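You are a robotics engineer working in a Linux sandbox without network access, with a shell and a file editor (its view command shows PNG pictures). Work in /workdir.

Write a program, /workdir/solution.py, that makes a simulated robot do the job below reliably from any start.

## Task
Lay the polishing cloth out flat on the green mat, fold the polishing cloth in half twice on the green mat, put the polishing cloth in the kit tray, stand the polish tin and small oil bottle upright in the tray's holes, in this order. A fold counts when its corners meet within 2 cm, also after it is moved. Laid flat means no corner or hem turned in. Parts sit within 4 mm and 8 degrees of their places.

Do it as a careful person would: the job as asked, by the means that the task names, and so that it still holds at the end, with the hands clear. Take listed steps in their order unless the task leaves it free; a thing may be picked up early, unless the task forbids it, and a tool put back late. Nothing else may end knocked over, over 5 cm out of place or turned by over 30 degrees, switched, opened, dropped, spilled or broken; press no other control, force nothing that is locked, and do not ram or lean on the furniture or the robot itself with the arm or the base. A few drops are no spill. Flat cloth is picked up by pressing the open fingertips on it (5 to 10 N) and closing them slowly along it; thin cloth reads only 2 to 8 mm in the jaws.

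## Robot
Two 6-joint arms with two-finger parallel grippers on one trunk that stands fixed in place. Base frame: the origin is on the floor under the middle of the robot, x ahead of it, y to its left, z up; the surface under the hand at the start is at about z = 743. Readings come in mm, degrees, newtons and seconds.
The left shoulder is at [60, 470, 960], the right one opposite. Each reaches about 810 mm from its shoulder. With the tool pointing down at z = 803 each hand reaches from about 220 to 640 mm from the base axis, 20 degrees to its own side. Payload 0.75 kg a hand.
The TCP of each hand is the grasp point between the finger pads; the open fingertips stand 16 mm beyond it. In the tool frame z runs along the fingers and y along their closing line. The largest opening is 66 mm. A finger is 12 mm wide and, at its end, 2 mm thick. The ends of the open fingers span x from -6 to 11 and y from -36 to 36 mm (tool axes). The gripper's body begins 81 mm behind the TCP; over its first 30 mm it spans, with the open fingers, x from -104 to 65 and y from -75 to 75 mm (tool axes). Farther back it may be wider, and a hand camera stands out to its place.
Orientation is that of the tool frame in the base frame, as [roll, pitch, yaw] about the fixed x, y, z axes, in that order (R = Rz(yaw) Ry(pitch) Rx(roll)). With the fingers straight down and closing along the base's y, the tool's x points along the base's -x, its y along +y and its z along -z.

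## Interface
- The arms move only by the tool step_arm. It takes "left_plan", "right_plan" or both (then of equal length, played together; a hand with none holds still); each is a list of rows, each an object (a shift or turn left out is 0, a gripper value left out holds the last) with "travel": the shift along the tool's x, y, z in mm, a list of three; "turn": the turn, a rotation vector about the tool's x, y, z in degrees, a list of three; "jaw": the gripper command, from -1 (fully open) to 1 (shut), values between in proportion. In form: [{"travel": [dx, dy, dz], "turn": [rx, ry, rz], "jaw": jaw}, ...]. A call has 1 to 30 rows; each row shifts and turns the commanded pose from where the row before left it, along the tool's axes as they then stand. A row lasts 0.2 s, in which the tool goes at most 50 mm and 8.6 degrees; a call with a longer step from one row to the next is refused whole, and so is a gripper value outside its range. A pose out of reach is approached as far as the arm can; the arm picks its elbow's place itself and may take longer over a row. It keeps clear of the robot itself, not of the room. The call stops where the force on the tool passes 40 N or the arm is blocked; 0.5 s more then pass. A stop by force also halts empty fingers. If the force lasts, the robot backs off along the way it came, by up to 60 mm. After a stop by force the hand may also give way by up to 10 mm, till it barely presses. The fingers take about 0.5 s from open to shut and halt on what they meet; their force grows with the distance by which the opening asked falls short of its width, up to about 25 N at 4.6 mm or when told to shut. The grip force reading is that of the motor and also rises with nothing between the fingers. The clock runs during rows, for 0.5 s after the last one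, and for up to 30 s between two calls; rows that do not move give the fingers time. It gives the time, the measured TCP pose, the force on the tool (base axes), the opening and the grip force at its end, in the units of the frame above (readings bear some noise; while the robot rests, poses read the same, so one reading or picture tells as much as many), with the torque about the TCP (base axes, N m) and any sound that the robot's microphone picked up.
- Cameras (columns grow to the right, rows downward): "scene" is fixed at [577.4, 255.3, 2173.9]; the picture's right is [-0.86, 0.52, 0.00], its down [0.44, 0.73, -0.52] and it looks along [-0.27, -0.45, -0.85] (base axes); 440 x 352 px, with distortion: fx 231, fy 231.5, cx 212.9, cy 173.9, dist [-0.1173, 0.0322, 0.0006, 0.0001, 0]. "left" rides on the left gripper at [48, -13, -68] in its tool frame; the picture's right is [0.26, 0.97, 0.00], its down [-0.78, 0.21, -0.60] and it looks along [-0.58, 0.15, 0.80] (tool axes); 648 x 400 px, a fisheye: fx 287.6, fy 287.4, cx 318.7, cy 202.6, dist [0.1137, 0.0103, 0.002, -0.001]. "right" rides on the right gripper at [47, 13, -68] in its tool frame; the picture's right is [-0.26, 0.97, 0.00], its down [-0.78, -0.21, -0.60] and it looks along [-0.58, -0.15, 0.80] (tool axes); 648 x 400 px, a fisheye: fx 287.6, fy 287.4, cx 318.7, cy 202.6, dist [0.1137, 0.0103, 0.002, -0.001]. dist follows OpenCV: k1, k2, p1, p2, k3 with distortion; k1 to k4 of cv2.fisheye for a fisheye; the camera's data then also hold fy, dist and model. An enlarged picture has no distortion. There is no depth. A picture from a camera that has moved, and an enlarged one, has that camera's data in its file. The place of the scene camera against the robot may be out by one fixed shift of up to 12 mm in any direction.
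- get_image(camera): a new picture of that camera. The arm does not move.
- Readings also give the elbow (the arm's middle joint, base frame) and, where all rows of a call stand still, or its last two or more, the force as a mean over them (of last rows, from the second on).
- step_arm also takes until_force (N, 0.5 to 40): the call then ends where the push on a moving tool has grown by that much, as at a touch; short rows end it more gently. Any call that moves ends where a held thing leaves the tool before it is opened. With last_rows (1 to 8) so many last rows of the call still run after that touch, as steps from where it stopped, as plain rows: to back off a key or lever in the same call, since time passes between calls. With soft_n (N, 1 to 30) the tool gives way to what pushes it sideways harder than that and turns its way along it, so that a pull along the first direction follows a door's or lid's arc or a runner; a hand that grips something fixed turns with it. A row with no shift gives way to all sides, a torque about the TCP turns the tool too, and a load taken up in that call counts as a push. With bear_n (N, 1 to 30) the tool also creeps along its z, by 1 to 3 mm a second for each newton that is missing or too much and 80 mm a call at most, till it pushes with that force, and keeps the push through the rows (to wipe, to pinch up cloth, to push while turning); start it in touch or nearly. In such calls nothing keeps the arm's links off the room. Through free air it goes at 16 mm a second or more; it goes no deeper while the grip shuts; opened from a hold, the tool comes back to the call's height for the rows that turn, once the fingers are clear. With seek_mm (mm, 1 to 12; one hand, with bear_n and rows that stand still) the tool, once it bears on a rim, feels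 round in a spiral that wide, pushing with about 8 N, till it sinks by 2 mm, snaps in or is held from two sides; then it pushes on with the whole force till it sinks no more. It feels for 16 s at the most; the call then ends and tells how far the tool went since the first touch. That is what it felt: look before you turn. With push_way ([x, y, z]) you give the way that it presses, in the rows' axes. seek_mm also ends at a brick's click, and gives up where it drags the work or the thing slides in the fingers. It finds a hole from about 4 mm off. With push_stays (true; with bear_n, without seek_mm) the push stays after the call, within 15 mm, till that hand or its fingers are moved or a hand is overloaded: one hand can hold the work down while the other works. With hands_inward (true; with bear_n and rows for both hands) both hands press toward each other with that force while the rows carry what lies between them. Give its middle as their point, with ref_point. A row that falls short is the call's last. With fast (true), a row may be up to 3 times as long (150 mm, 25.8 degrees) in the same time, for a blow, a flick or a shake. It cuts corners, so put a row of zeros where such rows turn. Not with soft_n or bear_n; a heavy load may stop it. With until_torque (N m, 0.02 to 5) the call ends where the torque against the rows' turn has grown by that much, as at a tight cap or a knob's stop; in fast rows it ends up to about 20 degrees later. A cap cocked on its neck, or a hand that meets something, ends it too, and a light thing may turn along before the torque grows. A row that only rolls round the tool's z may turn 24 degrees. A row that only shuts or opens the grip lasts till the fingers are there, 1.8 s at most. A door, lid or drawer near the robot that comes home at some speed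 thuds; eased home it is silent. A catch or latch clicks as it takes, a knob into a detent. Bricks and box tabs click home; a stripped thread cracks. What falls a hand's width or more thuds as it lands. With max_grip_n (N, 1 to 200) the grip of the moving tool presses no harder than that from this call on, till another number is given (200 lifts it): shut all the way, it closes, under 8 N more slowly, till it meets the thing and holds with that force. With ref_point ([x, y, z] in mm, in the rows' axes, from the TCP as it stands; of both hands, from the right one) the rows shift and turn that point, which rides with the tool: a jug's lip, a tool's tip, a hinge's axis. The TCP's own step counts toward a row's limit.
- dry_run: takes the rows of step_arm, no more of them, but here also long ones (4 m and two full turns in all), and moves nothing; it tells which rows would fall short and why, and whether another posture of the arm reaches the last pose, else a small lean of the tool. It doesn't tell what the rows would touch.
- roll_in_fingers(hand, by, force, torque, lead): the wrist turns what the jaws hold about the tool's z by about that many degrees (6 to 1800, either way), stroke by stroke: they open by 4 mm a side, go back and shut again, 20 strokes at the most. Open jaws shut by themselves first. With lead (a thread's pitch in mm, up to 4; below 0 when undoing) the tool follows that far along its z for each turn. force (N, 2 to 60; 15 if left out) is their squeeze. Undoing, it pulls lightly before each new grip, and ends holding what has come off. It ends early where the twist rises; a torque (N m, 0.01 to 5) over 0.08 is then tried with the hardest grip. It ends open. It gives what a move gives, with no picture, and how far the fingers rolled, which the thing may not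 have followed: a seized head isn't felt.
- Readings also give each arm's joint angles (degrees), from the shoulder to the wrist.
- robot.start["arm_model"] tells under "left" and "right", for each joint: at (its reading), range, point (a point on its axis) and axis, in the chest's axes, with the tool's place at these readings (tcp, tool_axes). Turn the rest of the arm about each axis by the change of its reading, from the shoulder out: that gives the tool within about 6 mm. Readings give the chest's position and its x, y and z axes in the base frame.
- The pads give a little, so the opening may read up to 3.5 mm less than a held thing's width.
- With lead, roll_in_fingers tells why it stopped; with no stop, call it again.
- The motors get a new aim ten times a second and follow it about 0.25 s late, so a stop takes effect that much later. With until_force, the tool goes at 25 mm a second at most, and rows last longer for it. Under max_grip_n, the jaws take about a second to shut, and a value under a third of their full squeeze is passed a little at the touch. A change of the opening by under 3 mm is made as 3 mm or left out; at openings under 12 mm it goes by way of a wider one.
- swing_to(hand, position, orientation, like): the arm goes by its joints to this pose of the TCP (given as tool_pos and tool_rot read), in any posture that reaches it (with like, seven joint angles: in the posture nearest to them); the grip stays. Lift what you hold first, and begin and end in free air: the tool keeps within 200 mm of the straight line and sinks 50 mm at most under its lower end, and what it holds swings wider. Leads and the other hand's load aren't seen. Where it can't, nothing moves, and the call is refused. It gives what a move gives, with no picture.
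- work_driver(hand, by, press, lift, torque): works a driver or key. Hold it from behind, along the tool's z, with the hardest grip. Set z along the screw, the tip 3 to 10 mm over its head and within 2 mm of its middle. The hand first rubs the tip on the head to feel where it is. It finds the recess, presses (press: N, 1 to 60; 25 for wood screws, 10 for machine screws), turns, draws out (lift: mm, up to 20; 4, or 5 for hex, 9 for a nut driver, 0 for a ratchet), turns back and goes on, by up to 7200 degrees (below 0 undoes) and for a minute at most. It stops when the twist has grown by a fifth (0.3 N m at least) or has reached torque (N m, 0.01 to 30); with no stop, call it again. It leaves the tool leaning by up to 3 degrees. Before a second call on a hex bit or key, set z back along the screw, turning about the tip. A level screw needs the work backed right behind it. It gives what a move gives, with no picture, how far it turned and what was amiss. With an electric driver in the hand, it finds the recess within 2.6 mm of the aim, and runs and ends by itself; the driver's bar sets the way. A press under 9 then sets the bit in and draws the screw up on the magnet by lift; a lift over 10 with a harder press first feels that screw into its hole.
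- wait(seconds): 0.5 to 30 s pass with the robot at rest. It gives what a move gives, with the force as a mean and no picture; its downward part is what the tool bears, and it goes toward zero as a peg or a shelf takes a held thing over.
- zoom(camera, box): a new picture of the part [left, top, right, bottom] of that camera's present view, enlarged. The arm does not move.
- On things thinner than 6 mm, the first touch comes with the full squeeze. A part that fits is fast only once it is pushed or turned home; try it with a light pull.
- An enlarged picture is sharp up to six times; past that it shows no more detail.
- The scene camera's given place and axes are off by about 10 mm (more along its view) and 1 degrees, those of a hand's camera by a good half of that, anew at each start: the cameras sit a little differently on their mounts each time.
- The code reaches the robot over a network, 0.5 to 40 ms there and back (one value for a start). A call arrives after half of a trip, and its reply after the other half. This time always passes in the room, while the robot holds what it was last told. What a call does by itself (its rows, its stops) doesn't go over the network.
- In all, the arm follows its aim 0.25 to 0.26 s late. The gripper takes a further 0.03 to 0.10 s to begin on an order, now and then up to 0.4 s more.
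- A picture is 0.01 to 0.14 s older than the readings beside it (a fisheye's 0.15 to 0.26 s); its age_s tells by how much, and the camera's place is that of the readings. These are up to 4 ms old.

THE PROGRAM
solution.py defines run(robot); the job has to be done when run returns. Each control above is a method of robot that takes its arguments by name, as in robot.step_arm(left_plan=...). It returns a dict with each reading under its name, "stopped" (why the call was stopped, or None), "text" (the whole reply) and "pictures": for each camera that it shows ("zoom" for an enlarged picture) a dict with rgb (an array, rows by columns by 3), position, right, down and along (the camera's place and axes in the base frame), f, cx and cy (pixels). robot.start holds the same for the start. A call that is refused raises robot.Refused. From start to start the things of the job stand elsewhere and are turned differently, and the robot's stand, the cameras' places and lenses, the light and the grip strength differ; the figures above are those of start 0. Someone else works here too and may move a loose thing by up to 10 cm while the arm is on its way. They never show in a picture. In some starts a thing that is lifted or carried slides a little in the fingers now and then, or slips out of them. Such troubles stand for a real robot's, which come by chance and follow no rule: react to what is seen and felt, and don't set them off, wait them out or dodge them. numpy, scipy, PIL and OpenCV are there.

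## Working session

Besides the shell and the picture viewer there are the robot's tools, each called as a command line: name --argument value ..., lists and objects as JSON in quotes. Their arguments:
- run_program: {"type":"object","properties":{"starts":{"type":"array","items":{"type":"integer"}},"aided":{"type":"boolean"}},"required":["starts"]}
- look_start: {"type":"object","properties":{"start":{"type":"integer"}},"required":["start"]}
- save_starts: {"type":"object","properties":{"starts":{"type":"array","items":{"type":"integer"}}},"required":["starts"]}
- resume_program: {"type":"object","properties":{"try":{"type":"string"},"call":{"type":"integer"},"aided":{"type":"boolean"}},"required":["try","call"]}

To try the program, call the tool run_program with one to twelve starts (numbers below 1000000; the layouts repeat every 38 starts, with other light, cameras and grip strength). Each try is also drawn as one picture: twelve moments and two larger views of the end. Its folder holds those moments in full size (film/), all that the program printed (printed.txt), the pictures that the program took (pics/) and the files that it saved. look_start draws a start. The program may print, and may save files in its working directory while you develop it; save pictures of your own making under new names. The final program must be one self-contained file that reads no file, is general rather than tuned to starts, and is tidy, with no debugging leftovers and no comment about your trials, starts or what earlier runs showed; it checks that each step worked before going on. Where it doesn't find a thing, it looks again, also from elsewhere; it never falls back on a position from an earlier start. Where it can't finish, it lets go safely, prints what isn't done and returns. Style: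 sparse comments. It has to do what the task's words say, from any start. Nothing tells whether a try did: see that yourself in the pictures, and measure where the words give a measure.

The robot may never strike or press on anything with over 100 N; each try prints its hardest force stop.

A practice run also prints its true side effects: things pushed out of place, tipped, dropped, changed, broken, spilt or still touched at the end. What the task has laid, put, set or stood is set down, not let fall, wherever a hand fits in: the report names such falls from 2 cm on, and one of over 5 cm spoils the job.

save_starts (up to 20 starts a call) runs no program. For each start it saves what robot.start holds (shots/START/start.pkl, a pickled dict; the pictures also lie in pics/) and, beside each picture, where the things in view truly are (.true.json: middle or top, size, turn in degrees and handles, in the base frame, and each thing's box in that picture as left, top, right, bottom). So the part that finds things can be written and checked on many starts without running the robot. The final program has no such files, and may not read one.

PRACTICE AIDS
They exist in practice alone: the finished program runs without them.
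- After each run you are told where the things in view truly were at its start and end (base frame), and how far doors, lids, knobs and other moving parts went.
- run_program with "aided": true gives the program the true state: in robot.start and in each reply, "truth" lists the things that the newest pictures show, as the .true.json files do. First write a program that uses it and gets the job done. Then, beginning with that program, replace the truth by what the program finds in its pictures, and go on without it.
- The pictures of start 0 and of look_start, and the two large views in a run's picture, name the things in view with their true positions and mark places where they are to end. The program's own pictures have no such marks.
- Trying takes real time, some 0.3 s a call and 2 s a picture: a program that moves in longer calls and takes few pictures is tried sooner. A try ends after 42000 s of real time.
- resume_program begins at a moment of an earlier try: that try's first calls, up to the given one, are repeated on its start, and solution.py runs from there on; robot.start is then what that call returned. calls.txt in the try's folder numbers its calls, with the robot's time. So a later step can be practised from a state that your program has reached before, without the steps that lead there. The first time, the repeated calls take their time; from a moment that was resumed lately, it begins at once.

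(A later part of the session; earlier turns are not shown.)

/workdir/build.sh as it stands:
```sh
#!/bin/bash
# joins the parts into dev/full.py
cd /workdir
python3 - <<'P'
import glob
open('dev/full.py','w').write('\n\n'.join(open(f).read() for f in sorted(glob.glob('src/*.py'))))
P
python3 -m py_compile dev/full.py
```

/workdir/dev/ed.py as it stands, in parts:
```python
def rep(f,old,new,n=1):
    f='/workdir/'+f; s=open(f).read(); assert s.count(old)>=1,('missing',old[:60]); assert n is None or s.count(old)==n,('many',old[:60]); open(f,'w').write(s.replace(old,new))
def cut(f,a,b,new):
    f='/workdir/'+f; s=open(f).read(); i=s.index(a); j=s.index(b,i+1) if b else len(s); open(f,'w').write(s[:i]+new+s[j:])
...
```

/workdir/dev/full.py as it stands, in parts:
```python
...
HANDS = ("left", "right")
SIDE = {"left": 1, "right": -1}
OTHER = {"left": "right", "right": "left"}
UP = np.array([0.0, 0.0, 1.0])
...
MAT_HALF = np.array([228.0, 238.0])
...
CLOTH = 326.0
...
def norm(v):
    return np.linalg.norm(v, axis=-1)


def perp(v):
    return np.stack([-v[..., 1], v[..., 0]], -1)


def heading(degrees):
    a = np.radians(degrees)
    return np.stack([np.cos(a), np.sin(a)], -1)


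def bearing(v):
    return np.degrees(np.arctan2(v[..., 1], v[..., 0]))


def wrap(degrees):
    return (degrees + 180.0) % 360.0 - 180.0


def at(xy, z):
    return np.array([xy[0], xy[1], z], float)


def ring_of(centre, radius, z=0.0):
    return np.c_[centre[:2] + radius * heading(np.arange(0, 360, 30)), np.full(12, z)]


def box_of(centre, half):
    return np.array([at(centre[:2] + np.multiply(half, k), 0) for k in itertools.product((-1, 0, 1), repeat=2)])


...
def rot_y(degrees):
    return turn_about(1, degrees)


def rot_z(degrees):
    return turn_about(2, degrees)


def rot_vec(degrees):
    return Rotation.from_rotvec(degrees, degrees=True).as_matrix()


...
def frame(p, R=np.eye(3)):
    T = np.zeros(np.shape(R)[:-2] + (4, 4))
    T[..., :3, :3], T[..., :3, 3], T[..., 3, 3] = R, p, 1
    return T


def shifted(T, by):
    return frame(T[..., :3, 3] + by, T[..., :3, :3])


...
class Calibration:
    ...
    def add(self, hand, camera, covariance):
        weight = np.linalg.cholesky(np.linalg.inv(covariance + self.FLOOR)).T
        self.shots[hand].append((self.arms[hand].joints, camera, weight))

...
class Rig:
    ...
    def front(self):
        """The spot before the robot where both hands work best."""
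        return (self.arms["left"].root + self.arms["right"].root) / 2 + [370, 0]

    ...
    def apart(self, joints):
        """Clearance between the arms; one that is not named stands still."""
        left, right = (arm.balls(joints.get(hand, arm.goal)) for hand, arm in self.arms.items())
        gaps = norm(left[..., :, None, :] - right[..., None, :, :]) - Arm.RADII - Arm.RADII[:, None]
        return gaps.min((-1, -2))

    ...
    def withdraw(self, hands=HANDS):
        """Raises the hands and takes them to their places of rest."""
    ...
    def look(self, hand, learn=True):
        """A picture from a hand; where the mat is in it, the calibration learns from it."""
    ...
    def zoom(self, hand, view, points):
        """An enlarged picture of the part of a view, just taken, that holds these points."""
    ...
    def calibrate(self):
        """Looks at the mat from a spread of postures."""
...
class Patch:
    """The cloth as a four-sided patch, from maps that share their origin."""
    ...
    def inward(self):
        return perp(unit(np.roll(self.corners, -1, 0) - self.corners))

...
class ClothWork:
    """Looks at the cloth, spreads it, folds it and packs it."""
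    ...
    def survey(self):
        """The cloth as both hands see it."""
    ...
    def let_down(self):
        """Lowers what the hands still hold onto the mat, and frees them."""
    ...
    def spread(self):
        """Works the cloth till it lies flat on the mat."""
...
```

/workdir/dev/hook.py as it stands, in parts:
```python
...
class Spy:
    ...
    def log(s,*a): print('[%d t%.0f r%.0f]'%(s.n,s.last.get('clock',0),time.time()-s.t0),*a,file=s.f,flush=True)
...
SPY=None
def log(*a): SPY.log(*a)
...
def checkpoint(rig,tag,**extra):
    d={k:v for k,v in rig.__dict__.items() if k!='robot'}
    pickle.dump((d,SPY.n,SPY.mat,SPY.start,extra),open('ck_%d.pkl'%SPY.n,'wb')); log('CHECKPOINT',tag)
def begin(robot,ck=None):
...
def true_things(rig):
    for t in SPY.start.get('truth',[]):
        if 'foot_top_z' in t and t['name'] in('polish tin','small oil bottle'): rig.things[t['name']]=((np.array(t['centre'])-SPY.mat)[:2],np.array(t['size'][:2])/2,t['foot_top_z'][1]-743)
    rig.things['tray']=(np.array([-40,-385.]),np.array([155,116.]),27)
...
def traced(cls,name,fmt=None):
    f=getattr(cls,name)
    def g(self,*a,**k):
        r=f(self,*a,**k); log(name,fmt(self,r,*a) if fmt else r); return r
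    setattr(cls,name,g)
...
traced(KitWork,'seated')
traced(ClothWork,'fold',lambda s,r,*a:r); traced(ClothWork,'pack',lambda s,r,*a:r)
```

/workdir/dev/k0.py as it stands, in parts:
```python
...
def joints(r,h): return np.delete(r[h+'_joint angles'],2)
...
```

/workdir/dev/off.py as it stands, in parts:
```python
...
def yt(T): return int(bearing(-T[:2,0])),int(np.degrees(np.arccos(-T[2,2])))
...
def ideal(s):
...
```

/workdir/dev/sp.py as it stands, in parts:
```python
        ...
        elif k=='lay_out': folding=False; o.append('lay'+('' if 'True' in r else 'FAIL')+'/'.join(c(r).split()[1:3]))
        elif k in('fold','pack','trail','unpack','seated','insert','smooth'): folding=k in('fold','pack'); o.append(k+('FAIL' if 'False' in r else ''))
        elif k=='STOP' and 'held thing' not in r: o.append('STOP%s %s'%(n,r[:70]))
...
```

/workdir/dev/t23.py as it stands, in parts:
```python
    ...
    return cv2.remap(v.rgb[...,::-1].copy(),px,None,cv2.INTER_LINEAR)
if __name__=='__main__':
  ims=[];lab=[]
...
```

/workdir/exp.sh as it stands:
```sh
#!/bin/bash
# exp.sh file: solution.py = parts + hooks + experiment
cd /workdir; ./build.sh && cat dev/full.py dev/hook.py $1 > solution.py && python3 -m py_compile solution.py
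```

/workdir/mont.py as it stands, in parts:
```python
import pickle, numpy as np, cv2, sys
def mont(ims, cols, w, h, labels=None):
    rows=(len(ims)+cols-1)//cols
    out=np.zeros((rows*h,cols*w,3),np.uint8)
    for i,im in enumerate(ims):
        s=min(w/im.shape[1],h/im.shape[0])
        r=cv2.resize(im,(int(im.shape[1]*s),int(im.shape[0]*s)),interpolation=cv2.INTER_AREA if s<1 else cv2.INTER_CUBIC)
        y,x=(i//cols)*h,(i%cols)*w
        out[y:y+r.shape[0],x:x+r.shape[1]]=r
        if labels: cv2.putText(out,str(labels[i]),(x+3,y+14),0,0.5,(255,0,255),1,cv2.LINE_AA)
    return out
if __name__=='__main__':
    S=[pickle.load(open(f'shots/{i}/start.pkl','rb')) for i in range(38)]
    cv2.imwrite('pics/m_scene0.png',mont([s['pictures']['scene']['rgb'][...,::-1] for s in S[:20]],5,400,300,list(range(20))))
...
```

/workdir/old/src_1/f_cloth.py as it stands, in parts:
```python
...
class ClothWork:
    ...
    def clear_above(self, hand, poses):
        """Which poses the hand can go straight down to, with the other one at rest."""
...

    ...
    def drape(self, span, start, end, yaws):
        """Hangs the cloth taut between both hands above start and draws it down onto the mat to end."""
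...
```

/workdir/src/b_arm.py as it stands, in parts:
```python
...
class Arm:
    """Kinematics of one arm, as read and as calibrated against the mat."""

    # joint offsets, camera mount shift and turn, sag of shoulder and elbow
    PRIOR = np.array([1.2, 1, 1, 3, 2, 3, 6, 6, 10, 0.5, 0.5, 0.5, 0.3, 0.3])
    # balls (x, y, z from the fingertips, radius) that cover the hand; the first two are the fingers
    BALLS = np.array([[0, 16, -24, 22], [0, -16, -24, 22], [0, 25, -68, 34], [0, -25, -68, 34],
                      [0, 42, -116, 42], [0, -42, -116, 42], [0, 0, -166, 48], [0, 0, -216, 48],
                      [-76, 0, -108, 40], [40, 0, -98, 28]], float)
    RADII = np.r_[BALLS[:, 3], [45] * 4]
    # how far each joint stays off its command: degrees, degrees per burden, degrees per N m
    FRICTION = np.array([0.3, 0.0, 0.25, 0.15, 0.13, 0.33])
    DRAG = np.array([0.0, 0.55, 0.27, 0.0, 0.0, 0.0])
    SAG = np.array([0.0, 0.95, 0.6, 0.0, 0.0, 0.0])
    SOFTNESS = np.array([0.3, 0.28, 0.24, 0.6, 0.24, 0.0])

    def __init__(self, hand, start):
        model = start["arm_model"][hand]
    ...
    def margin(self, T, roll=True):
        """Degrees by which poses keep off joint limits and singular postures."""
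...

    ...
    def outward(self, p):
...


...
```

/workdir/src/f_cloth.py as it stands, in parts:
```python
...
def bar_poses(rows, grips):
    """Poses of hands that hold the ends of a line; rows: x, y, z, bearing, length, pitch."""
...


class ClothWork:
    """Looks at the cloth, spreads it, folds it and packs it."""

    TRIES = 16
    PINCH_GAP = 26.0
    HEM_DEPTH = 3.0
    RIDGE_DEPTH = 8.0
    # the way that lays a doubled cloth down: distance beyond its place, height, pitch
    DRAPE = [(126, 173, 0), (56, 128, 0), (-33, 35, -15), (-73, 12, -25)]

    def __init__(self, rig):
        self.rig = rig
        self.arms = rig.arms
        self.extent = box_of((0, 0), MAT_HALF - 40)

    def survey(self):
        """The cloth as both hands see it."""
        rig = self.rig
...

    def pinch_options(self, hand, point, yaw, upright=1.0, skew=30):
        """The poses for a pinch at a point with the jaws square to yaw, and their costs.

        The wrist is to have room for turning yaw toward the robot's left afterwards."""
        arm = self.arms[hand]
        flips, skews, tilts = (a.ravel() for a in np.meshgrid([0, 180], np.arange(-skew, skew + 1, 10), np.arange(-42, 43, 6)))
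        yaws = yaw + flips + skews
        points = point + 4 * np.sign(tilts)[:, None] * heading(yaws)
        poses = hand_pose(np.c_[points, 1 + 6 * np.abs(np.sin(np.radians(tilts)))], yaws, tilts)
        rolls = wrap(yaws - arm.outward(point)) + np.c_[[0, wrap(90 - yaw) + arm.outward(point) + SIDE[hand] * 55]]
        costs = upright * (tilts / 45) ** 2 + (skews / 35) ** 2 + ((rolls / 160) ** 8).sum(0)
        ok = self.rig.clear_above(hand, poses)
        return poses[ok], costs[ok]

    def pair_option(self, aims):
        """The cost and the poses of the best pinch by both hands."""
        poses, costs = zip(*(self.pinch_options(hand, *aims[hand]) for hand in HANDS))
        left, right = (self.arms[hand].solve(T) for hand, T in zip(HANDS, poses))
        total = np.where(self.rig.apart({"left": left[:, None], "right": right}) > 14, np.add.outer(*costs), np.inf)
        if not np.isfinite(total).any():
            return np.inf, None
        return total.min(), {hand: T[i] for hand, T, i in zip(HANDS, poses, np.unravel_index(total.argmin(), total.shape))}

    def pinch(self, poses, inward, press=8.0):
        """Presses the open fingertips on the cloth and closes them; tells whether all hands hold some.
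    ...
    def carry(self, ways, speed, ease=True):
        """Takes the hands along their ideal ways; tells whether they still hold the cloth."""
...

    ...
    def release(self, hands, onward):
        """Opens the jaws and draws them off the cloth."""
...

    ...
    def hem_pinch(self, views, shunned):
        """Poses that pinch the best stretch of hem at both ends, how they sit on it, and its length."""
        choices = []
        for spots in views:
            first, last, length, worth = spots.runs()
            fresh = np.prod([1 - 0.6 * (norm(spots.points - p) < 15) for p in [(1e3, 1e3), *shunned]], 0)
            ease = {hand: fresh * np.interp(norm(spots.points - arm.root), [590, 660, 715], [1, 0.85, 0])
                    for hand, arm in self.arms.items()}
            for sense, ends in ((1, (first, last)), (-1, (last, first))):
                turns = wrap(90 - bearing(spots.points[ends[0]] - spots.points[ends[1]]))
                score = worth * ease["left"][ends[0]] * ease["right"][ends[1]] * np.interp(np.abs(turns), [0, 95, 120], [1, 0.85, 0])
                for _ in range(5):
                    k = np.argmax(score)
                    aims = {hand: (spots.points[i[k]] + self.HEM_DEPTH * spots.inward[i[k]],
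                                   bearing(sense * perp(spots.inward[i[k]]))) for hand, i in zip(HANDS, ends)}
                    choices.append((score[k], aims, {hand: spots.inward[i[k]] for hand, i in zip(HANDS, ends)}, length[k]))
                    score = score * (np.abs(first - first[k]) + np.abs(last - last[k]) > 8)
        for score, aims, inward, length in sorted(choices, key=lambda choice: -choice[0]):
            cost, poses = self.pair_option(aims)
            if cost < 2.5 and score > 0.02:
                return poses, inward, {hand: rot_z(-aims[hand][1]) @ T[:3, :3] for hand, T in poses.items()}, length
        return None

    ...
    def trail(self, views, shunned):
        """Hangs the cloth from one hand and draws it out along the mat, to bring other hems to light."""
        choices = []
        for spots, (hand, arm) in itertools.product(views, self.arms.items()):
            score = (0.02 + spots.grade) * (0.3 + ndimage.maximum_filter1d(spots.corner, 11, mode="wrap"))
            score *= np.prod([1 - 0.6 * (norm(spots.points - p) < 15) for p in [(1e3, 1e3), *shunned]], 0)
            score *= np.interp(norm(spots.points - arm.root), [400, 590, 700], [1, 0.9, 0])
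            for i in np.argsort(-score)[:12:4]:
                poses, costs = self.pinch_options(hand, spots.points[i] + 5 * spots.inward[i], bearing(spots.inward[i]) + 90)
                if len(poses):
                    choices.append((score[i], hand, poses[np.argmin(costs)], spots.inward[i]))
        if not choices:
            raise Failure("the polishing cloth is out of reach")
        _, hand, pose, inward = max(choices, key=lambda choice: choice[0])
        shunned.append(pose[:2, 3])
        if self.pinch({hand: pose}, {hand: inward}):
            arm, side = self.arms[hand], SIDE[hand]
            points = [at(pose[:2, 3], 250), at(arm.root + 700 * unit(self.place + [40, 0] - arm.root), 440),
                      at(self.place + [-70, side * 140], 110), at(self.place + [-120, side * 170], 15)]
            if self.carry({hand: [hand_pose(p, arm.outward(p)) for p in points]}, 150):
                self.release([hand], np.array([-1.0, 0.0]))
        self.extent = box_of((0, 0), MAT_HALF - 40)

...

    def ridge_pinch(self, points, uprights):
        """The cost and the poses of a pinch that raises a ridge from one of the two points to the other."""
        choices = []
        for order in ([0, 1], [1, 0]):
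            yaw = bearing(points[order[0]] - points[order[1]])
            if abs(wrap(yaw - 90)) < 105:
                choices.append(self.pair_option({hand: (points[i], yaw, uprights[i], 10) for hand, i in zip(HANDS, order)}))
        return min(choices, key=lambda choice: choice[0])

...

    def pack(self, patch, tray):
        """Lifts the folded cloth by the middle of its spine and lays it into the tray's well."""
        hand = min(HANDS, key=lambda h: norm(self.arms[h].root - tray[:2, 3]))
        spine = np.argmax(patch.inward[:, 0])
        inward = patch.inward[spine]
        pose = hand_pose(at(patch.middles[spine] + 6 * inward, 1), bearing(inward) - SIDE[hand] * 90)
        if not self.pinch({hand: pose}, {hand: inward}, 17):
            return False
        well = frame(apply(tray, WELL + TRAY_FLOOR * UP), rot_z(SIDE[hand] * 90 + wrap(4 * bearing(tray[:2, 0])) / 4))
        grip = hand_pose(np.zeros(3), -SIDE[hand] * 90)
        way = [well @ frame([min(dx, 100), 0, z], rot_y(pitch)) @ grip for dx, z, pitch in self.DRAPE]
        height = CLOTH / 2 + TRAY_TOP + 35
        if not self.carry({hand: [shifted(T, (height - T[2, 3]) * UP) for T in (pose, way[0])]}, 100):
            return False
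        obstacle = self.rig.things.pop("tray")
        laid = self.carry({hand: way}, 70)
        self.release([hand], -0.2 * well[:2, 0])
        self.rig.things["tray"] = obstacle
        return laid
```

View /workdir/pics/a.png

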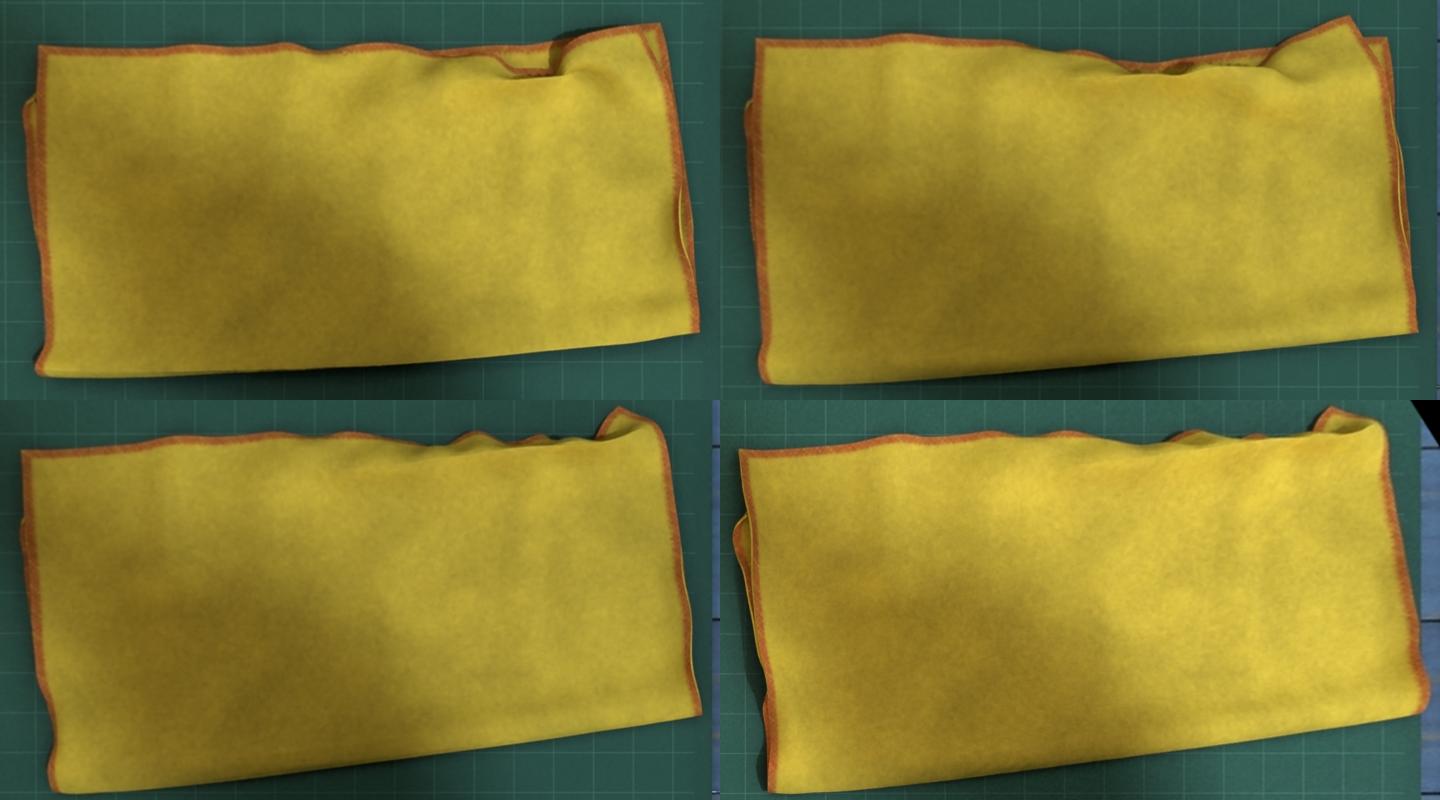

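```bash
cd /workdir/dev; python3 - <<'P'
from ed import *
f='src/f_cloth.py'
rep('src/b_arm.py','[45] * 4','[55] * 4')
rep(f,'''    # the way that lays a doubled cloth down: distance beyond its place, height, pitch
    DRAPE = [(126, 173, 0), (56, 128, 0), (-33, 35, -15), (-73, 12, -25)]
''','''    STACK_DEPTH = 7.0
    STACK_PRESS = 16.0
    STACK_ROLL = 4.0
    # the way that lays a doubled cloth down: distance past its middle, height, pitch
    DRAPE = [(-140, 170, 0), (-105, 151, 0), (-45, 122, 0), (22, 62, 12), (73, 12, 25)]
''')
cut(f,'    def pinch_options','    def pair_option','''    def pinch_options(self, hand, point, yaw, turn, upright=1.0, skew=30, roll=0.0, press=8.0):
        """The poses for a pinch at a point with the jaws square to yaw, and their costs.

        The wrist is to have room for a turn afterwards. A roll lowers the finger to the right of yaw."""
        arm = self.arms[hand]
        flips, skews, tilts = (a.ravel() for a in np.meshgrid([0, 180], np.arange(-skew, skew + 1, 10), np.arange(-42, 43, 6)))
        yaws = yaw + flips + skews
        points = point + 4 * np.sign(tilts)[:, None] * heading(yaws)
        poses = frame(np.c_[points, 1 + 6 * np.abs(np.sin(np.radians(tilts)))],
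                      rot_vec(at(-roll * heading(yaw), 0)) @ rot_z(yaws) @ rot_y(180 - tilts))
        twists = wrap(yaws - arm.outward(point)) + np.c_[[0, turn + arm.outward(point) + SIDE[hand] * 55]]
        costs = upright * (tilts / 45) ** 2 + (skews / 35) ** 2 + ((twists / 160) ** 8).sum(0)
        ok = self.rig.clear_above(hand, poses) & (arm.margin(shifted(poses, (6 - press) * UP)) > 0)
        return poses[ok], costs[ok]

''')
rep(f,'''                                   bearing(sense * perp(spots.inward[i[k]]))) for hand, i in zip(HANDS, ends)}''','''                                   bearing(sense * perp(spots.inward[i[k]]))) for hand, i in zip(HANDS, ends)}
                    aims = {hand: (point, yaw, wrap(90 - yaw)) for hand, (point, yaw) in aims.items()}''')
rep(f,"bearing(spots.inward[i]) + 90)\n","bearing(spots.inward[i]) + 90, 0)\n")
cut(f,'    def ridge_pinch','    def pack','''    def drape(self, poses, centre, sense):
        """Lifts the pinched cloth till it hangs double, and lays it down moving along x in this sense."""
        first = self.bar
        grips = {hand: rot_z(-first[3]) @ T[:3, :3] for hand, T in poses.items()}
        half = np.array([CLOTH / 4, first[4] / 2 + self.RIDGE_DEPTH])
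        x, y = np.clip(centre, half + [32, 16] - MAT_HALF, MAT_HALF - half - [32, 16])
        raised = np.r_[first[:2], CLOTH / 2 + 15, first[3], first[4] + 4, 0]
        way = [(x + sense * dx, y, z, 90, raised[4], sense * pitch) for dx, z, pitch in self.DRAPE]
        stages = [(raised, 90), (np.linspace(raised, way[0], 7)[1:], 110), (way[1:], 70)]
        if not all(self.carry(bar_poses(rows, grips), speed) for rows, speed in stages):
            return False
        self.release(HANDS, np.array([sense, 0.0]))
        self.extent = box_of((x, y), half + 25)
        return True

    def fold_sheet(self, patch):
        """The first fold: takes the open cloth by the middles of its left and right hems."""
        left = np.argmin(patch.inward[:, 1])
        sides = dict(zip(HANDS, (left, left - 2)))
        yaw = bearing(patch.middles[left] - patch.middles[left - 2])
        points = patch.middles + self.RIDGE_DEPTH * patch.inward
        _, poses = self.pair_option({hand: (points[i], yaw, 90 - yaw, 1, 10) for hand, i in sides.items()})
        return (poses and self.pinch(poses, {hand: patch.inward[i] for hand, i in sides.items()})
                and self.drape(poses, self.rig.front - [60, 20 * np.sign(self.rig.front[1])], 1))

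    def fold_strip(self, patch):
        """The second fold: takes both hems in the middle of the open side, and the middle of the spine."""
        near = np.argmax(patch.inward[:, 0])
        points, yaws = patch.middles + self.STACK_DEPTH * patch.inward, bearing(patch.inward) - 90
        hand = min(HANDS, key=lambda h: norm(self.arms[h].root - points[near]))
        turn = wrap(-SIDE[hand] * 90 - bearing(patch.inward[near]))
        _, poses = self.pair_option({hand: (points[near], yaws[near], turn, 30, 0, -self.STACK_ROLL, self.STACK_PRESS),
                                     OTHER[hand]: (points[near - 2], yaws[near - 2], turn, 1, 0, 0, self.STACK_PRESS)})
        return (poses and self.pinch(poses, {hand: patch.inward[near], OTHER[hand]: patch.inward[near - 2]}, self.STACK_PRESS)
                and self.drape(poses, self.rig.front - [10, 30], -1))

''')
rep(f,"frame([min(dx, 100), 0, z], rot_y(pitch))","frame([min(-dx, 100), 0, z], rot_y(-pitch))")
rep(f,"rot_vec(at(-roll * heading(yaw), 0))","rot_vec(at(roll * heading(yaw), 0))")
rep(f,"30, 0, -self.STACK_ROLL","30, 0, self.STACK_ROLL")
rep('dev/hook.py',"traced(ClothWork,'fold',lambda s,r,*a:r);","traced(ClothWork,'fold_sheet',lambda s,r,*a:bool(r)); traced(ClothWork,'fold_strip',lambda s,r,*a:bool(r));")
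rep('dev/sp.py',"k in('fold','pack','trail'","k in('fold_sheet','fold_strip','pack','trail'")
rep('dev/sp.py',"folding=k in('fold','pack')","folding=k in('fold_sheet','fold_strip','pack')")
P
cd ..; ./build.sh; cat dev/dry.py; cat dev/t37.py dev/t38.py
```

```text
# kinematic stand-in for resumed experiments: dry.py run  (exec solution.py; pictures are the start's)
import sys,os,pickle,glob,types,numpy as np
os.makedirs('/tmp/dry',exist_ok=True); os.chdir('/tmp/dry')
G={'__name__':'sol'}; exec(compile(open('/workdir/solution.py').read(),'/workdir/solution.py','exec'),G)
meta=pickle.load(open(sorted(f for f in glob.glob('/workdir/runs/%s/v/*.pkl'%sys.argv[1]) if int(os.path.basename(f)[:4])<=int(sys.argv[2]))[-1],'rb'))
class R:
    start={}; Refused=Exception
    def __getattr__(s,n):
        def f(**k):
            r={'stopped':None,'text':'','truth':meta['truth']}; spy=G['SPY']
            for h in('left','right'):
                for row in k.get(h+'_plan',[]):
                    assert np.linalg.norm(row['travel'])<=50 and np.linalg.norm(row['turn'])<=8.6,row
                    if 'jaw' in row: spy.rig.arms[h].gap=max(2,33*(1-row['jaw']))
                spy.rig.arms[h].joints=spy.rig.arms[h].goal.copy()
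            if 'camera' in k: r['pictures']={('zoom' if n=='zoom' else k['camera']):dict(spy.start['pictures'][k['camera']],rgb=np.zeros((400,648,3),np.uint8))}
            return r
        return f
G['run'](R()); print(open('log.txt').read()[-int(sys.argv[3]) if len(sys.argv)>3 else -500:])
from off import *
import collections
print(sorted(collections.Counter(tuple(ideal(s).mat[:2].astype(int).tolist()) for s in range(38) if ideal(s)).items()))
print({s:tuple(ideal(s).mat[:2].astype(int).tolist()) for s in range(38) if ideal(s) and (ideal(s).mat[0]>480 or ideal(s).mat[1]>100)})
run='029_start1'; rig=rig_of(run); W=ClothWork(rig)
M=[ClothMap(load(f)) for f in files(run,'zoom')[-2:]]; plan=W.hem_pinch([Spots(*M),Spots(*M[::-1])],[])
E={h:rig.arms[h].solve(shifted(T,65*UP)) for h,T in plan[0].items()}
print([(T[:3,3],yt(T),E[h],rig.arms[h].goal,rig.room(h,E[h])) for h,T in plan[0].items()],rig.apart(E))
H={h:a.solve(a.home) for h,a in rig.arms.items()}; J={h:np.linspace(H[h],E[h],12) for h in HANDS}
print(rig.apart(J).round(),*[(rig.room(h,J[h]).round(),rig.arms[h].place(J[h])[:,2,3].round()) for h in HANDS],sep='\n')
from off import *
seen=set()
for s in range(38):
    rig=ideal(s)
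    if not rig or tuple(rig.mat) in seen: continue
    seen.add(tuple(rig.mat)); W=ClothWork(rig); t=time.time(); c,b=W.strip_place(); t=time.time()-t
    cost,P=W.ridge_pinch(c+np.outer([-1,1],72*heading(b+90)),(12,.7))
    print(s,rig.mat[:2],(c+rig.mat[:2]).round(),b,'%.2f'%cost,P and [((T[:2,3]+rig.mat[:2]).round().tolist(),yt(T)) for T in P.values()])
print(t)
```

```bash
cd /workdir/dev; cat > t42.py <<'P'
# kinematic dry test of the folds on all layouts
from off import *
def fake(rig):
    rig.log=[]
    def send(joints,gaps=None,**k):
        J={h:np.array(r) for h,r in joints.items()}
        rig.log.append((rig.apart(J).min(),max((q[:,1]-rig.arms[h].high[1]-2).max() for h,q in J.items())))
        for h,r in joints.items():
            a=rig.arms[h]; a.command=r[-1]; a.joints=a.goal.copy()
            if gaps and h in gaps: a.gap=max(2,np.ravel(gaps[h])[-1])
        return False
    rig.send=send; return rig
def patch(c,half,turn=0):
    P=Patch.__new__(Patch); P.corners=c+np.array([[-1,-1],[1,-1],[1,1],[-1,1]])*half@rot_z(turn)[:2,:2].T; P.centre=np.array(c); P.middles=(P.corners+np.roll(P.corners,-1,0))/2; return P
def lean(T): return (-T[:2,2]*57).round().astype(int).tolist()
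if __name__=='__main__':
  seen=set()
  for s in range(38):
    rig=ideal(s)
    if not rig or tuple(rig.mat) in seen: continue
    seen.add(tuple(rig.mat)); W=ClothWork(fake(rig)); o=[]
    _p,_r=W.pinch,W.release
    W.pinch=lambda P,*a:(o.append(('P',[(int(norm(T[:2,3]-rig.arms[h].root)),*yt(T)) for h,T in P.items()])),_p(P,*a))[1]
    W.release=lambda H,*a:(o.append(('R',[lean(rig.arms[h].target) for h in H])),_r(H,*a))
    try:
        o.append(W.fold_sheet(patch(W.place,[163,163]))); rig.withdraw()
        o.append(W.fold_strip(patch(W.extent.mean(0)[:2],[81,163])))
    except Failure as e: o.append(e)
    L=np.array(rig.log); print(s,rig.mat[:2].astype(int),str(o).translate(str.maketrans('','',"(),'")),'ap%.0f j2 %.1f'%(L[:,0].min(),L[:,1].max()))
P
python3 t42.py
```

```text
0 [493 -19] [P [499 -90 0 499 90 0] R [[20 0] [24 0]] True P [630 -90 36 512 90 3] R [[-39 6] [-24 -9]] True] ap9 j2 -9.3
1 [393  81] [P [475 -90 0 509 90 0] R [[24 0] [24 0]] True P [506 -90 3 627 90 36] R [[-24 9] [-39 -6]] True] ap9 j2 -6.1
2 [443  31] [P [497 -90 0 497 90 0] R [[24 0] [24 0]] True P [508 -90 3 625 90 36] R [[-24 9] [-39 -6]] True] ap9 j2 -6.5
3 [443 131] [P [453 -90 0 548 90 0] R [[24 0] [14 0]] True P [462 -90 3 667 90 36] R [[-24 9] [-25 -8]] True] ap7 j2 -4.8
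7 [393 -69] [P [524 -90 0 462 90 0] R [[24 0] [24 0]] True P [625 -90 36 508 90 3] R [[-39 6] [-24 -9]] True] ap9 j2 -6.5
10 [393 -19] [P [492 -90 0 492 90 0] R [[24 0] [24 0]] True P [625 -90 36 508 90 3] R [[-39 6] [-24 -9]] True] ap9 j2 -6.5
11 [393  31] [P [492 -90 0 492 90 0] R [[24 0] [24 0]] True P [508 -90 3 625 90 36] R [[-24 9] [-39 -6]] True] ap9 j2 -6.5
18 [543 -69] [P [569 -90 0 512 90 0] R [[8 0] [20 -4]] True P [663 -90 36 537 90 3] R [[-39 6] [-29 -9]] True] ap9 j2 -3.0
20 [443  81] [P [481 -90 0 514 90 0] R [[24 0] [24 0]] True P [506 -90 3 627 90 36] R [[-24 9] [-39 -6]] True] ap9 j2 -6.1
21 [443 -69] [P [529 -90 0 467 90 0] R [[24 0] [24 0]] True P [625 -90 36 508 90 3] R [[-39 6] [-24 -9]] True] ap9 j2 -6.5
25 [493  81] [P [483 -90 0 516 90 0] R [[24 0] [20 0]] True P [510 -90 3 632 90 36] R [[-24 9] [-39 -6]] True] ap9 j2 -8.9
26 [393 131] [P [447 -90 0 543 90 0] R [[24 0] [14 0]] True P [462 -90 3 667 90 36] R [[-24 9] [-25 -8]] True] ap7 j2 -4.8
28 [443 -19] [P [497 -90 0 497 90 0] R [[24 0] [24 0]] True P [625 -90 36 508 90 3] R [[-39 6] [-24 -9]] True] ap9 j2 -6.5
```

```bash
cd /workdir; cat > dev/e18.py <<'P'
_dr=ClothWork.drape
def dr_(s,poses,c,sense):
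    if sense<0:
        for h,T in poses.items(): s.rig.zoom(h,s.rig.look(h,False),np.vstack([ring_of(T[:3,3],55,0),ring_of(T[:3,3],35,35)]))
    return _dr(s,poses,c,sense)
ClothWork.drape=dr_
@guarded
def run(robot):
    global SNAP
    SNAP=False
    rig=begin(robot); rig.calibrate(); true_things(rig); W=ClothWork(rig); W.TRIES=6
    for cycle in range(3):
        if time.time()-SPY.t0>1900: break
        P=W.spread(); checkpoint(rig,'flat',P=P)
        try:
            if W.fold_sheet(P):
                P=W.survey(); checkpoint(rig,'strip',P=P)
                if W.fold_strip(P): P=W.survey(); checkpoint(rig,'packet',P=P)
        except Failure as e: log(traceback.format_exc()[-600:])
        W.let_down()
P
./exp.sh dev/e18.py
```

```text
(no output)
```

run_program --starts '[10,20,25,7,2,11,28,21]' --aided true

```text
start 10: the program ran to its end; ended at 690 s after 405 calls; force stops 0; side effects: none; picture: runs/035_start10/film.png
truly, at the start (base frame, mm): polishing cloth middle [373.0, -40.0, 757.0], its own corners [[345.0, 59.0, 753.0], [378.0, -47.0, 744.0], [452.0, -190.0, 747.0], [308.0, 12.0, 744.0]], 27% lying open; green mat top [393.0, -19.0, 743.0], turned -90.0 degrees; kit tray top [314.0, -404.0, 745.0], turned -90.0 degrees; polish tin middle [247.0, 307.0, 754.0], turned 86.0 degrees; small oil bottle middle [528.0, 299.0, 777.0], turned 171.0 degrees; kit tray middle [353.0, -404.0, 755.0], turned -90.0 degrees
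truly, at the end (base frame, mm): polishing cloth middle [408.0, -26.0, 749.0], its own corners [[492.0, -90.0, 744.0], [497.0, -102.0, 751.0], [500.0, -101.0, 751.0], [440.0, -89.0, 748.0]], 28% lying open; green mat top [393.0, -19.0, 743.0], turned -90.0 degrees; kit tray top [314.0, -404.0, 745.0], turned -90.0 degrees; polish tin middle [247.0, 307.0, 754.0], turned 86.0 degrees; small oil bottle middle [528.0, 299.0, 777.0], turned 171.0 degrees; kit tray middle [353.0, -404.0, 755.0], turned -90.0 degrees; teal dowel middle [340.0, -749.0, 783.0], turned -90.0 degrees; teal dowel middle [378.0, -749.0, 783.0], turned -90.0 degrees; teal dowel middle [302.0, -749.0, 783.0], turned -90.0 degrees; teal dowel middle [416.0, -749.0, 783.0], turned -90.0 degrees; teal dowel middle [454.0, -749.0, 783.0], turned -90.0 degrees

start 20: the program ran to its end; ended at 515 s after 282 calls; force stops 0; side effects: none; picture: runs/035_start20/film.png
truly, at the start (base frame, mm): polishing cloth middle [432.0, 46.0, 760.0], its own corners [[352.0, 112.0, 744.0], [425.0, 29.0, 744.0], [572.0, 14.0, 744.0], [357.0, 48.0, 753.0]], 21% lying open; green mat top [443.0, 81.0, 743.0], turned -90.0 degrees; kit tray top [364.0, -304.0, 745.0], turned -90.0 degrees; polish tin middle [618.0, 404.0, 754.0], turned -167.0 degrees; small oil bottle middle [300.0, 378.0, 777.0], turned -22.0 degrees; kit tray middle [403.0, -304.0, 755.0], turned -90.0 degrees
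truly, at the end (base frame, mm): polishing cloth middle [538.0, 126.0, 758.0], its own corners [[513.0, 154.0, 757.0], [555.0, 56.0, 744.0], [613.0, 182.0, 755.0], [426.0, 44.0, 747.0]], 29% lying open; green mat top [443.0, 81.0, 743.0], turned -90.0 degrees; kit tray top [364.0, -304.0, 745.0], turned -90.0 degrees; polish tin middle [618.0, 404.0, 754.0], turned -167.0 degrees; small oil bottle middle [300.0, 378.0, 777.0], turned -22.0 degrees; kit tray middle [403.0, -304.0, 755.0], turned -90.0 degrees; teal dowel middle [352.0, -649.0, 783.0], turned -90.0 degrees; teal dowel middle [390.0, -649.0, 783.0], turned -90.0 degrees; teal dowel middle [428.0, -649.0, 783.0], turned -90.0 degrees; teal dowel middle [466.0, -649.0, 783.0], turned -90.0 degrees; dowel holder middle [428.0, -649.0, 751.0], turned -90.0 degrees; teal dowel middle [504.0, -649.0, 783.0], turned -90.0 degrees
EXC Failure('the polishing cloth could not be laid flat')

start 25: the program ran to its end; ended at 811 s after 475 calls; force stops 0; side effects: none; picture: runs/035_start25/film.png
truly, at the start (base frame, mm): polishing cloth middle [459.0, 85.0, 756.0], its own corners [[372.0, 138.0, 744.0], [453.0, 63.0, 744.0], [587.0, 59.0, 749.0], [372.0, 69.0, 744.0]], 25% lying open; green mat top [493.0, 81.0, 743.0], turned -90.0 degrees; kit tray top [414.0, -304.0, 745.0], turned -90.0 degrees; polish tin middle [329.0, 388.0, 754.0], turned 165.0 degrees; small oil bottle middle [512.0, 371.0, 777.0], turned 117.0 degrees
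truly, at the end (base frame, mm): polishing cloth middle [388.0, -47.0, 749.0], its own corners [[478.0, 43.0, 749.0], [486.0, 19.0, 753.0], [476.0, -16.0, 745.0], [448.0, -13.0, 746.0]], 31% lying open; green mat top [493.0, 81.0, 743.0], turned -90.0 degrees; kit tray top [414.0, -304.0, 745.0], turned -90.0 degrees; polish tin middle [329.0, 388.0, 754.0], turned 165.0 degrees; small oil bottle middle [512.0, 371.0, 777.0], turned 117.0 degrees; kit tray middle [453.0, -304.0, 755.0], turned -90.0 degrees; teal dowel middle [402.0, -649.0, 783.0], turned -90.0 degrees; teal dowel middle [440.0, -649.0, 783.0], turned -90.0 degrees; teal dowel middle [478.0, -649.0, 783.0], turned -90.0 degrees; teal dowel middle [516.0, -649.0, 783.0], turned -90.0 degrees; dowel holder middle [478.0, -649.0, 751.0], turned -90.0 degrees; teal dowel middle [554.0, -649.0, 783.0], turned -90.0 degrees

start 7: the program ran to its end; ended at 789 s after 450 calls; force stops 0; side effects: none; picture: runs/035_start7/film.png
truly, at the start (base frame, mm): polishing cloth middle [419.0, -140.0, 759.0], its own corners [[383.0, -40.0, 744.0], [418.0, -135.0, 744.0], [520.0, -235.0, 744.0], [349.0, -121.0, 744.0]], 27% lying open; green mat top [393.0, -69.0, 743.0], turned -90.0 degrees; kit tray top [314.0, -454.0, 745.0], turned -90.0 degrees; polish tin middle [251.0, 242.0, 754.0], turned 137.0 degrees; small oil bottle middle [504.0, 246.0, 777.0], turned 69.0 degrees; kit tray middle [353.0, -454.0, 755.0], turned -90.0 degrees
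truly, at the end (base frame, mm): polishing cloth middle [424.0, 8.0, 753.0], its own corners [[468.0, -125.0, 744.0], [488.0, -84.0, 749.0], [520.0, 19.0, 744.0], [449.0, 57.0, 744.0]], 33% lying open; green mat top [393.0, -69.0, 743.0], turned -90.0 degrees; kit tray top [314.0, -454.0, 745.0], turned -90.0 degrees; polish tin middle [251.0, 242.0, 754.0], turned 137.0 degrees; small oil bottle middle [504.0, 246.0, 777.0], turned 69.0 degrees; kit tray middle [353.0, -454.0, 755.0], turned -90.0 degrees; yellow sample disc middle [602.0, 581.0, 773.0], turned -90.0 degrees; sample holder middle [578.0, 640.0, 748.0], turned -90.0 degrees

start 2: the program ran to its end; ended at 696 s after 405 calls; force stops 0; side effects: none; picture: runs/035_start2/film.png
truly, at the start (base frame, mm): polishing cloth middle [461.0, 38.0, 761.0], its own corners [[397.0, 115.0, 745.0], [430.0, 17.0, 744.0], [559.0, -60.0, 744.0], [391.0, 71.0, 749.0]], 19% lying open; green mat top [443.0, 31.0, 743.0], turned -90.0 degrees; kit tray top [364.0, -354.0, 745.0], turned -90.0 degrees; polish tin middle [328.0, 341.0, 754.0], turned 94.0 degrees; small oil bottle middle [399.0, 339.0, 777.0], turned 99.0 degrees; kit tray middle [403.0, -354.0, 755.0], turned -90.0 degrees
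truly, at the end (base frame, mm): polishing cloth middle [448.0, 17.0, 745.0], its own corners [[289.0, -146.0, 745.0], [601.0, -134.0, 763.0], [604.0, 179.0, 744.0], [292.0, 169.0, 746.0]], 96% lying open; green mat top [443.0, 31.0, 743.0], turned -90.0 degrees; kit tray top [364.0, -354.0, 745.0], turned -90.0 degrees; polish tin middle [328.0, 341.0, 754.0], turned 94.0 degrees; small oil bottle middle [399.0, 339.0, 777.0], turned 99.0 degrees; kit tray middle [403.0, -354.0, 755.0], turned -90.0 degrees; teal dowel middle [352.0, -699.0, 783.0], turned -90.0 degrees; teal dowel middle [390.0, -699.0, 783.0], turned -90.0 degrees; teal dowel middle [428.0, -699.0, 783.0], turned -90.0 degrees; teal dowel middle [466.0, -699.0, 783.0], turned -90.0 degrees; dowel holder middle [428.0, -699.0, 751.0], turned -90.0 degrees; teal dowel middle [504.0, -699.0, 783.0], turned -90.0 degrees; four-slot shelf middle [433.0, 730.0, 746.0], turned -90.0 degrees
Trying again: an arm was stopped on its way
EXC Failure('the polishing cloth could not be laid flat')

start 11: the program ran to its end; ended at 838 s after 472 calls; force stops 0; side effects: none; picture: runs/035_start11/film.png
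truly, at the start (base frame, mm): polishing cloth middle [401.0, -46.0, 757.0], its own corners [[327.0, 48.0, 744.0], [412.0, -49.0, 744.0], [512.0, -138.0, 744.0], [331.0, -57.0, 744.0]], 27% lying open; green mat top [393.0, 31.0, 743.0], turned -90.0 degrees; kit tray top [314.0, -354.0, 745.0], turned -90.0 degrees; polish tin middle [355.0, 324.0, 754.0], turned 81.0 degrees; small oil bottle middle [434.0, 327.0, 777.0], turned 94.0 degrees; kit tray middle [353.0, -354.0, 755.0], turned -90.0 degrees
truly, at the end (base frame, mm): polishing cloth middle [432.0, 0.0, 745.0], its own corners [[279.0, 157.0, 745.0], [592.0, 158.0, 744.0], [587.0, -163.0, 746.0], [288.0, -159.0, 746.0]], 95% lying open; green mat top [393.0, 31.0, 743.0], turned -90.0 degrees; kit tray top [314.0, -354.0, 745.0], turned -90.0 degrees; polish tin middle [355.0, 324.0, 754.0], turned 81.0 degrees; small oil bottle middle [434.0, 327.0, 777.0], turned 94.0 degrees; kit tray middle [353.0, -354.0, 755.0], turned -90.0 degrees; teal dowel middle [340.0, -699.0, 783.0], turned -90.0 degrees; teal dowel middle [378.0, -699.0, 783.0], turned -90.0 degrees; teal dowel middle [302.0, -699.0, 783.0], turned -90.0 degrees; teal dowel middle [416.0, -699.0, 783.0], turned -90.0 degrees; teal dowel middle [454.0, -699.0, 783.0], turned -90.0 degrees; dowel holder middle [378.0, -699.0, 751.0], turned -90.0 degrees; four-slot shelf middle [383.0, 730.0, 746.0], turned -90.0 degrees
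EXC Failure('the polishing cloth could not be laid flat')

start 28: the program ran to its end; ended at 794 s after 448 calls; force stops 0; side effects: none; picture: runs/035_start28/film.png
truly, at the start (base frame, mm): polishing cloth middle [496.0, -29.0, 759.0], its own corners [[412.0, 34.0, 744.0], [478.0, -44.0, 744.0], [646.0, -105.0, 744.0], [428.0, -52.0, 744.0]], 27% lying open; green mat top [443.0, -19.0, 743.0], turned -90.0 degrees; kit tray top [364.0, -404.0, 745.0], turned -90.0 degrees; polish tin middle [374.0, 289.0, 754.0], turned -87.0 degrees; small oil bottle middle [513.0, 261.0, 777.0], turned 16.0 degrees
truly, at the end (base frame, mm): polishing cloth middle [406.0, 10.0, 752.0], its own corners [[444.0, 83.0, 744.0], [512.0, 15.0, 744.0], [487.0, -104.0, 744.0], [457.0, -75.0, 748.0]], 36% lying open; green mat top [443.0, -19.0, 743.0], turned -90.0 degrees; kit tray top [364.0, -404.0, 745.0], turned -90.0 degrees; polish tin middle [374.0, 289.0, 754.0], turned -87.0 degrees; small oil bottle middle [513.0, 261.0, 777.0], turned 16.0 degrees; kit tray middle [403.0, -404.0, 755.0], turned -90.0 degrees; four-slot shelf middle [433.0, 680.0, 746.0], turned -90.0 degrees; teal dowel middle [352.0, -749.0, 783.0], turned -90.0 degrees; sample fob middle [604.0, 620.0, 760.0], turned -90.0 degrees; teal dowel middle [390.0, -749.0, 783.0], turned -90.0 degrees; three-slot shelf middle [523.0, 680.0, 746.0], turned -90.0 degrees; teal dowel middle [428.0, -749.0, 783.0], turned -90.0 degrees; teal dowel middle [466.0, -749.0, 783.0], turned -90.0 degrees

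start 21: the program ran to its end; ended at 381 s after 197 calls; force stops 0; side effects: none; picture: runs/035_start21/film.png
truly, at the start (base frame, mm): polishing cloth middle [471.0, -24.0, 758.0], its own corners [[387.0, 30.0, 744.0], [482.0, -38.0, 744.0], [614.0, -57.0, 756.0], [391.0, -19.0, 745.0]], 24% lying open; green mat top [443.0, -69.0, 743.0], turned -90.0 degrees; kit tray top [364.0, -454.0, 745.0], turned -90.0 degrees; polish tin middle [392.0, 234.0, 754.0], turned -136.0 degrees; small oil bottle middle [477.0, 231.0, 777.0], turned 65.0 degrees; kit tray middle [403.0, -454.0, 755.0], turned -90.0 degrees
truly, at the end (base frame, mm): polishing cloth middle [449.0, -34.0, 745.0], its own corners [[285.0, -196.0, 744.0], [295.0, 114.0, 744.0], [610.0, 130.0, 744.0], [609.0, -191.0, 754.0]], 97% lying open; green mat top [443.0, -69.0, 743.0], turned -90.0 degrees; kit tray top [364.0, -454.0, 745.0], turned -90.0 degrees; polish tin middle [392.0, 234.0, 754.0], turned -136.0 degrees; small oil bottle middle [477.0, 231.0, 777.0], turned 65.0 degrees; kit tray middle [403.0, -454.0, 755.0], turned -90.0 degrees; four-slot shelf middle [433.0, 630.0, 746.0], turned -90.0 degrees; three-slot shelf middle [523.0, 630.0, 746.0], turned -90.0 degrees; sample fob middle [604.0, 570.0, 760.0], turned -90.0 degrees; sample fob middle [604.0, 617.0, 760.0], turned -90.0 degrees; yellow sample disc middle [652.0, 581.0, 773.0], turned -90.0 degrees
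EXC Failure('the polishing cloth could not be laid flat')
```

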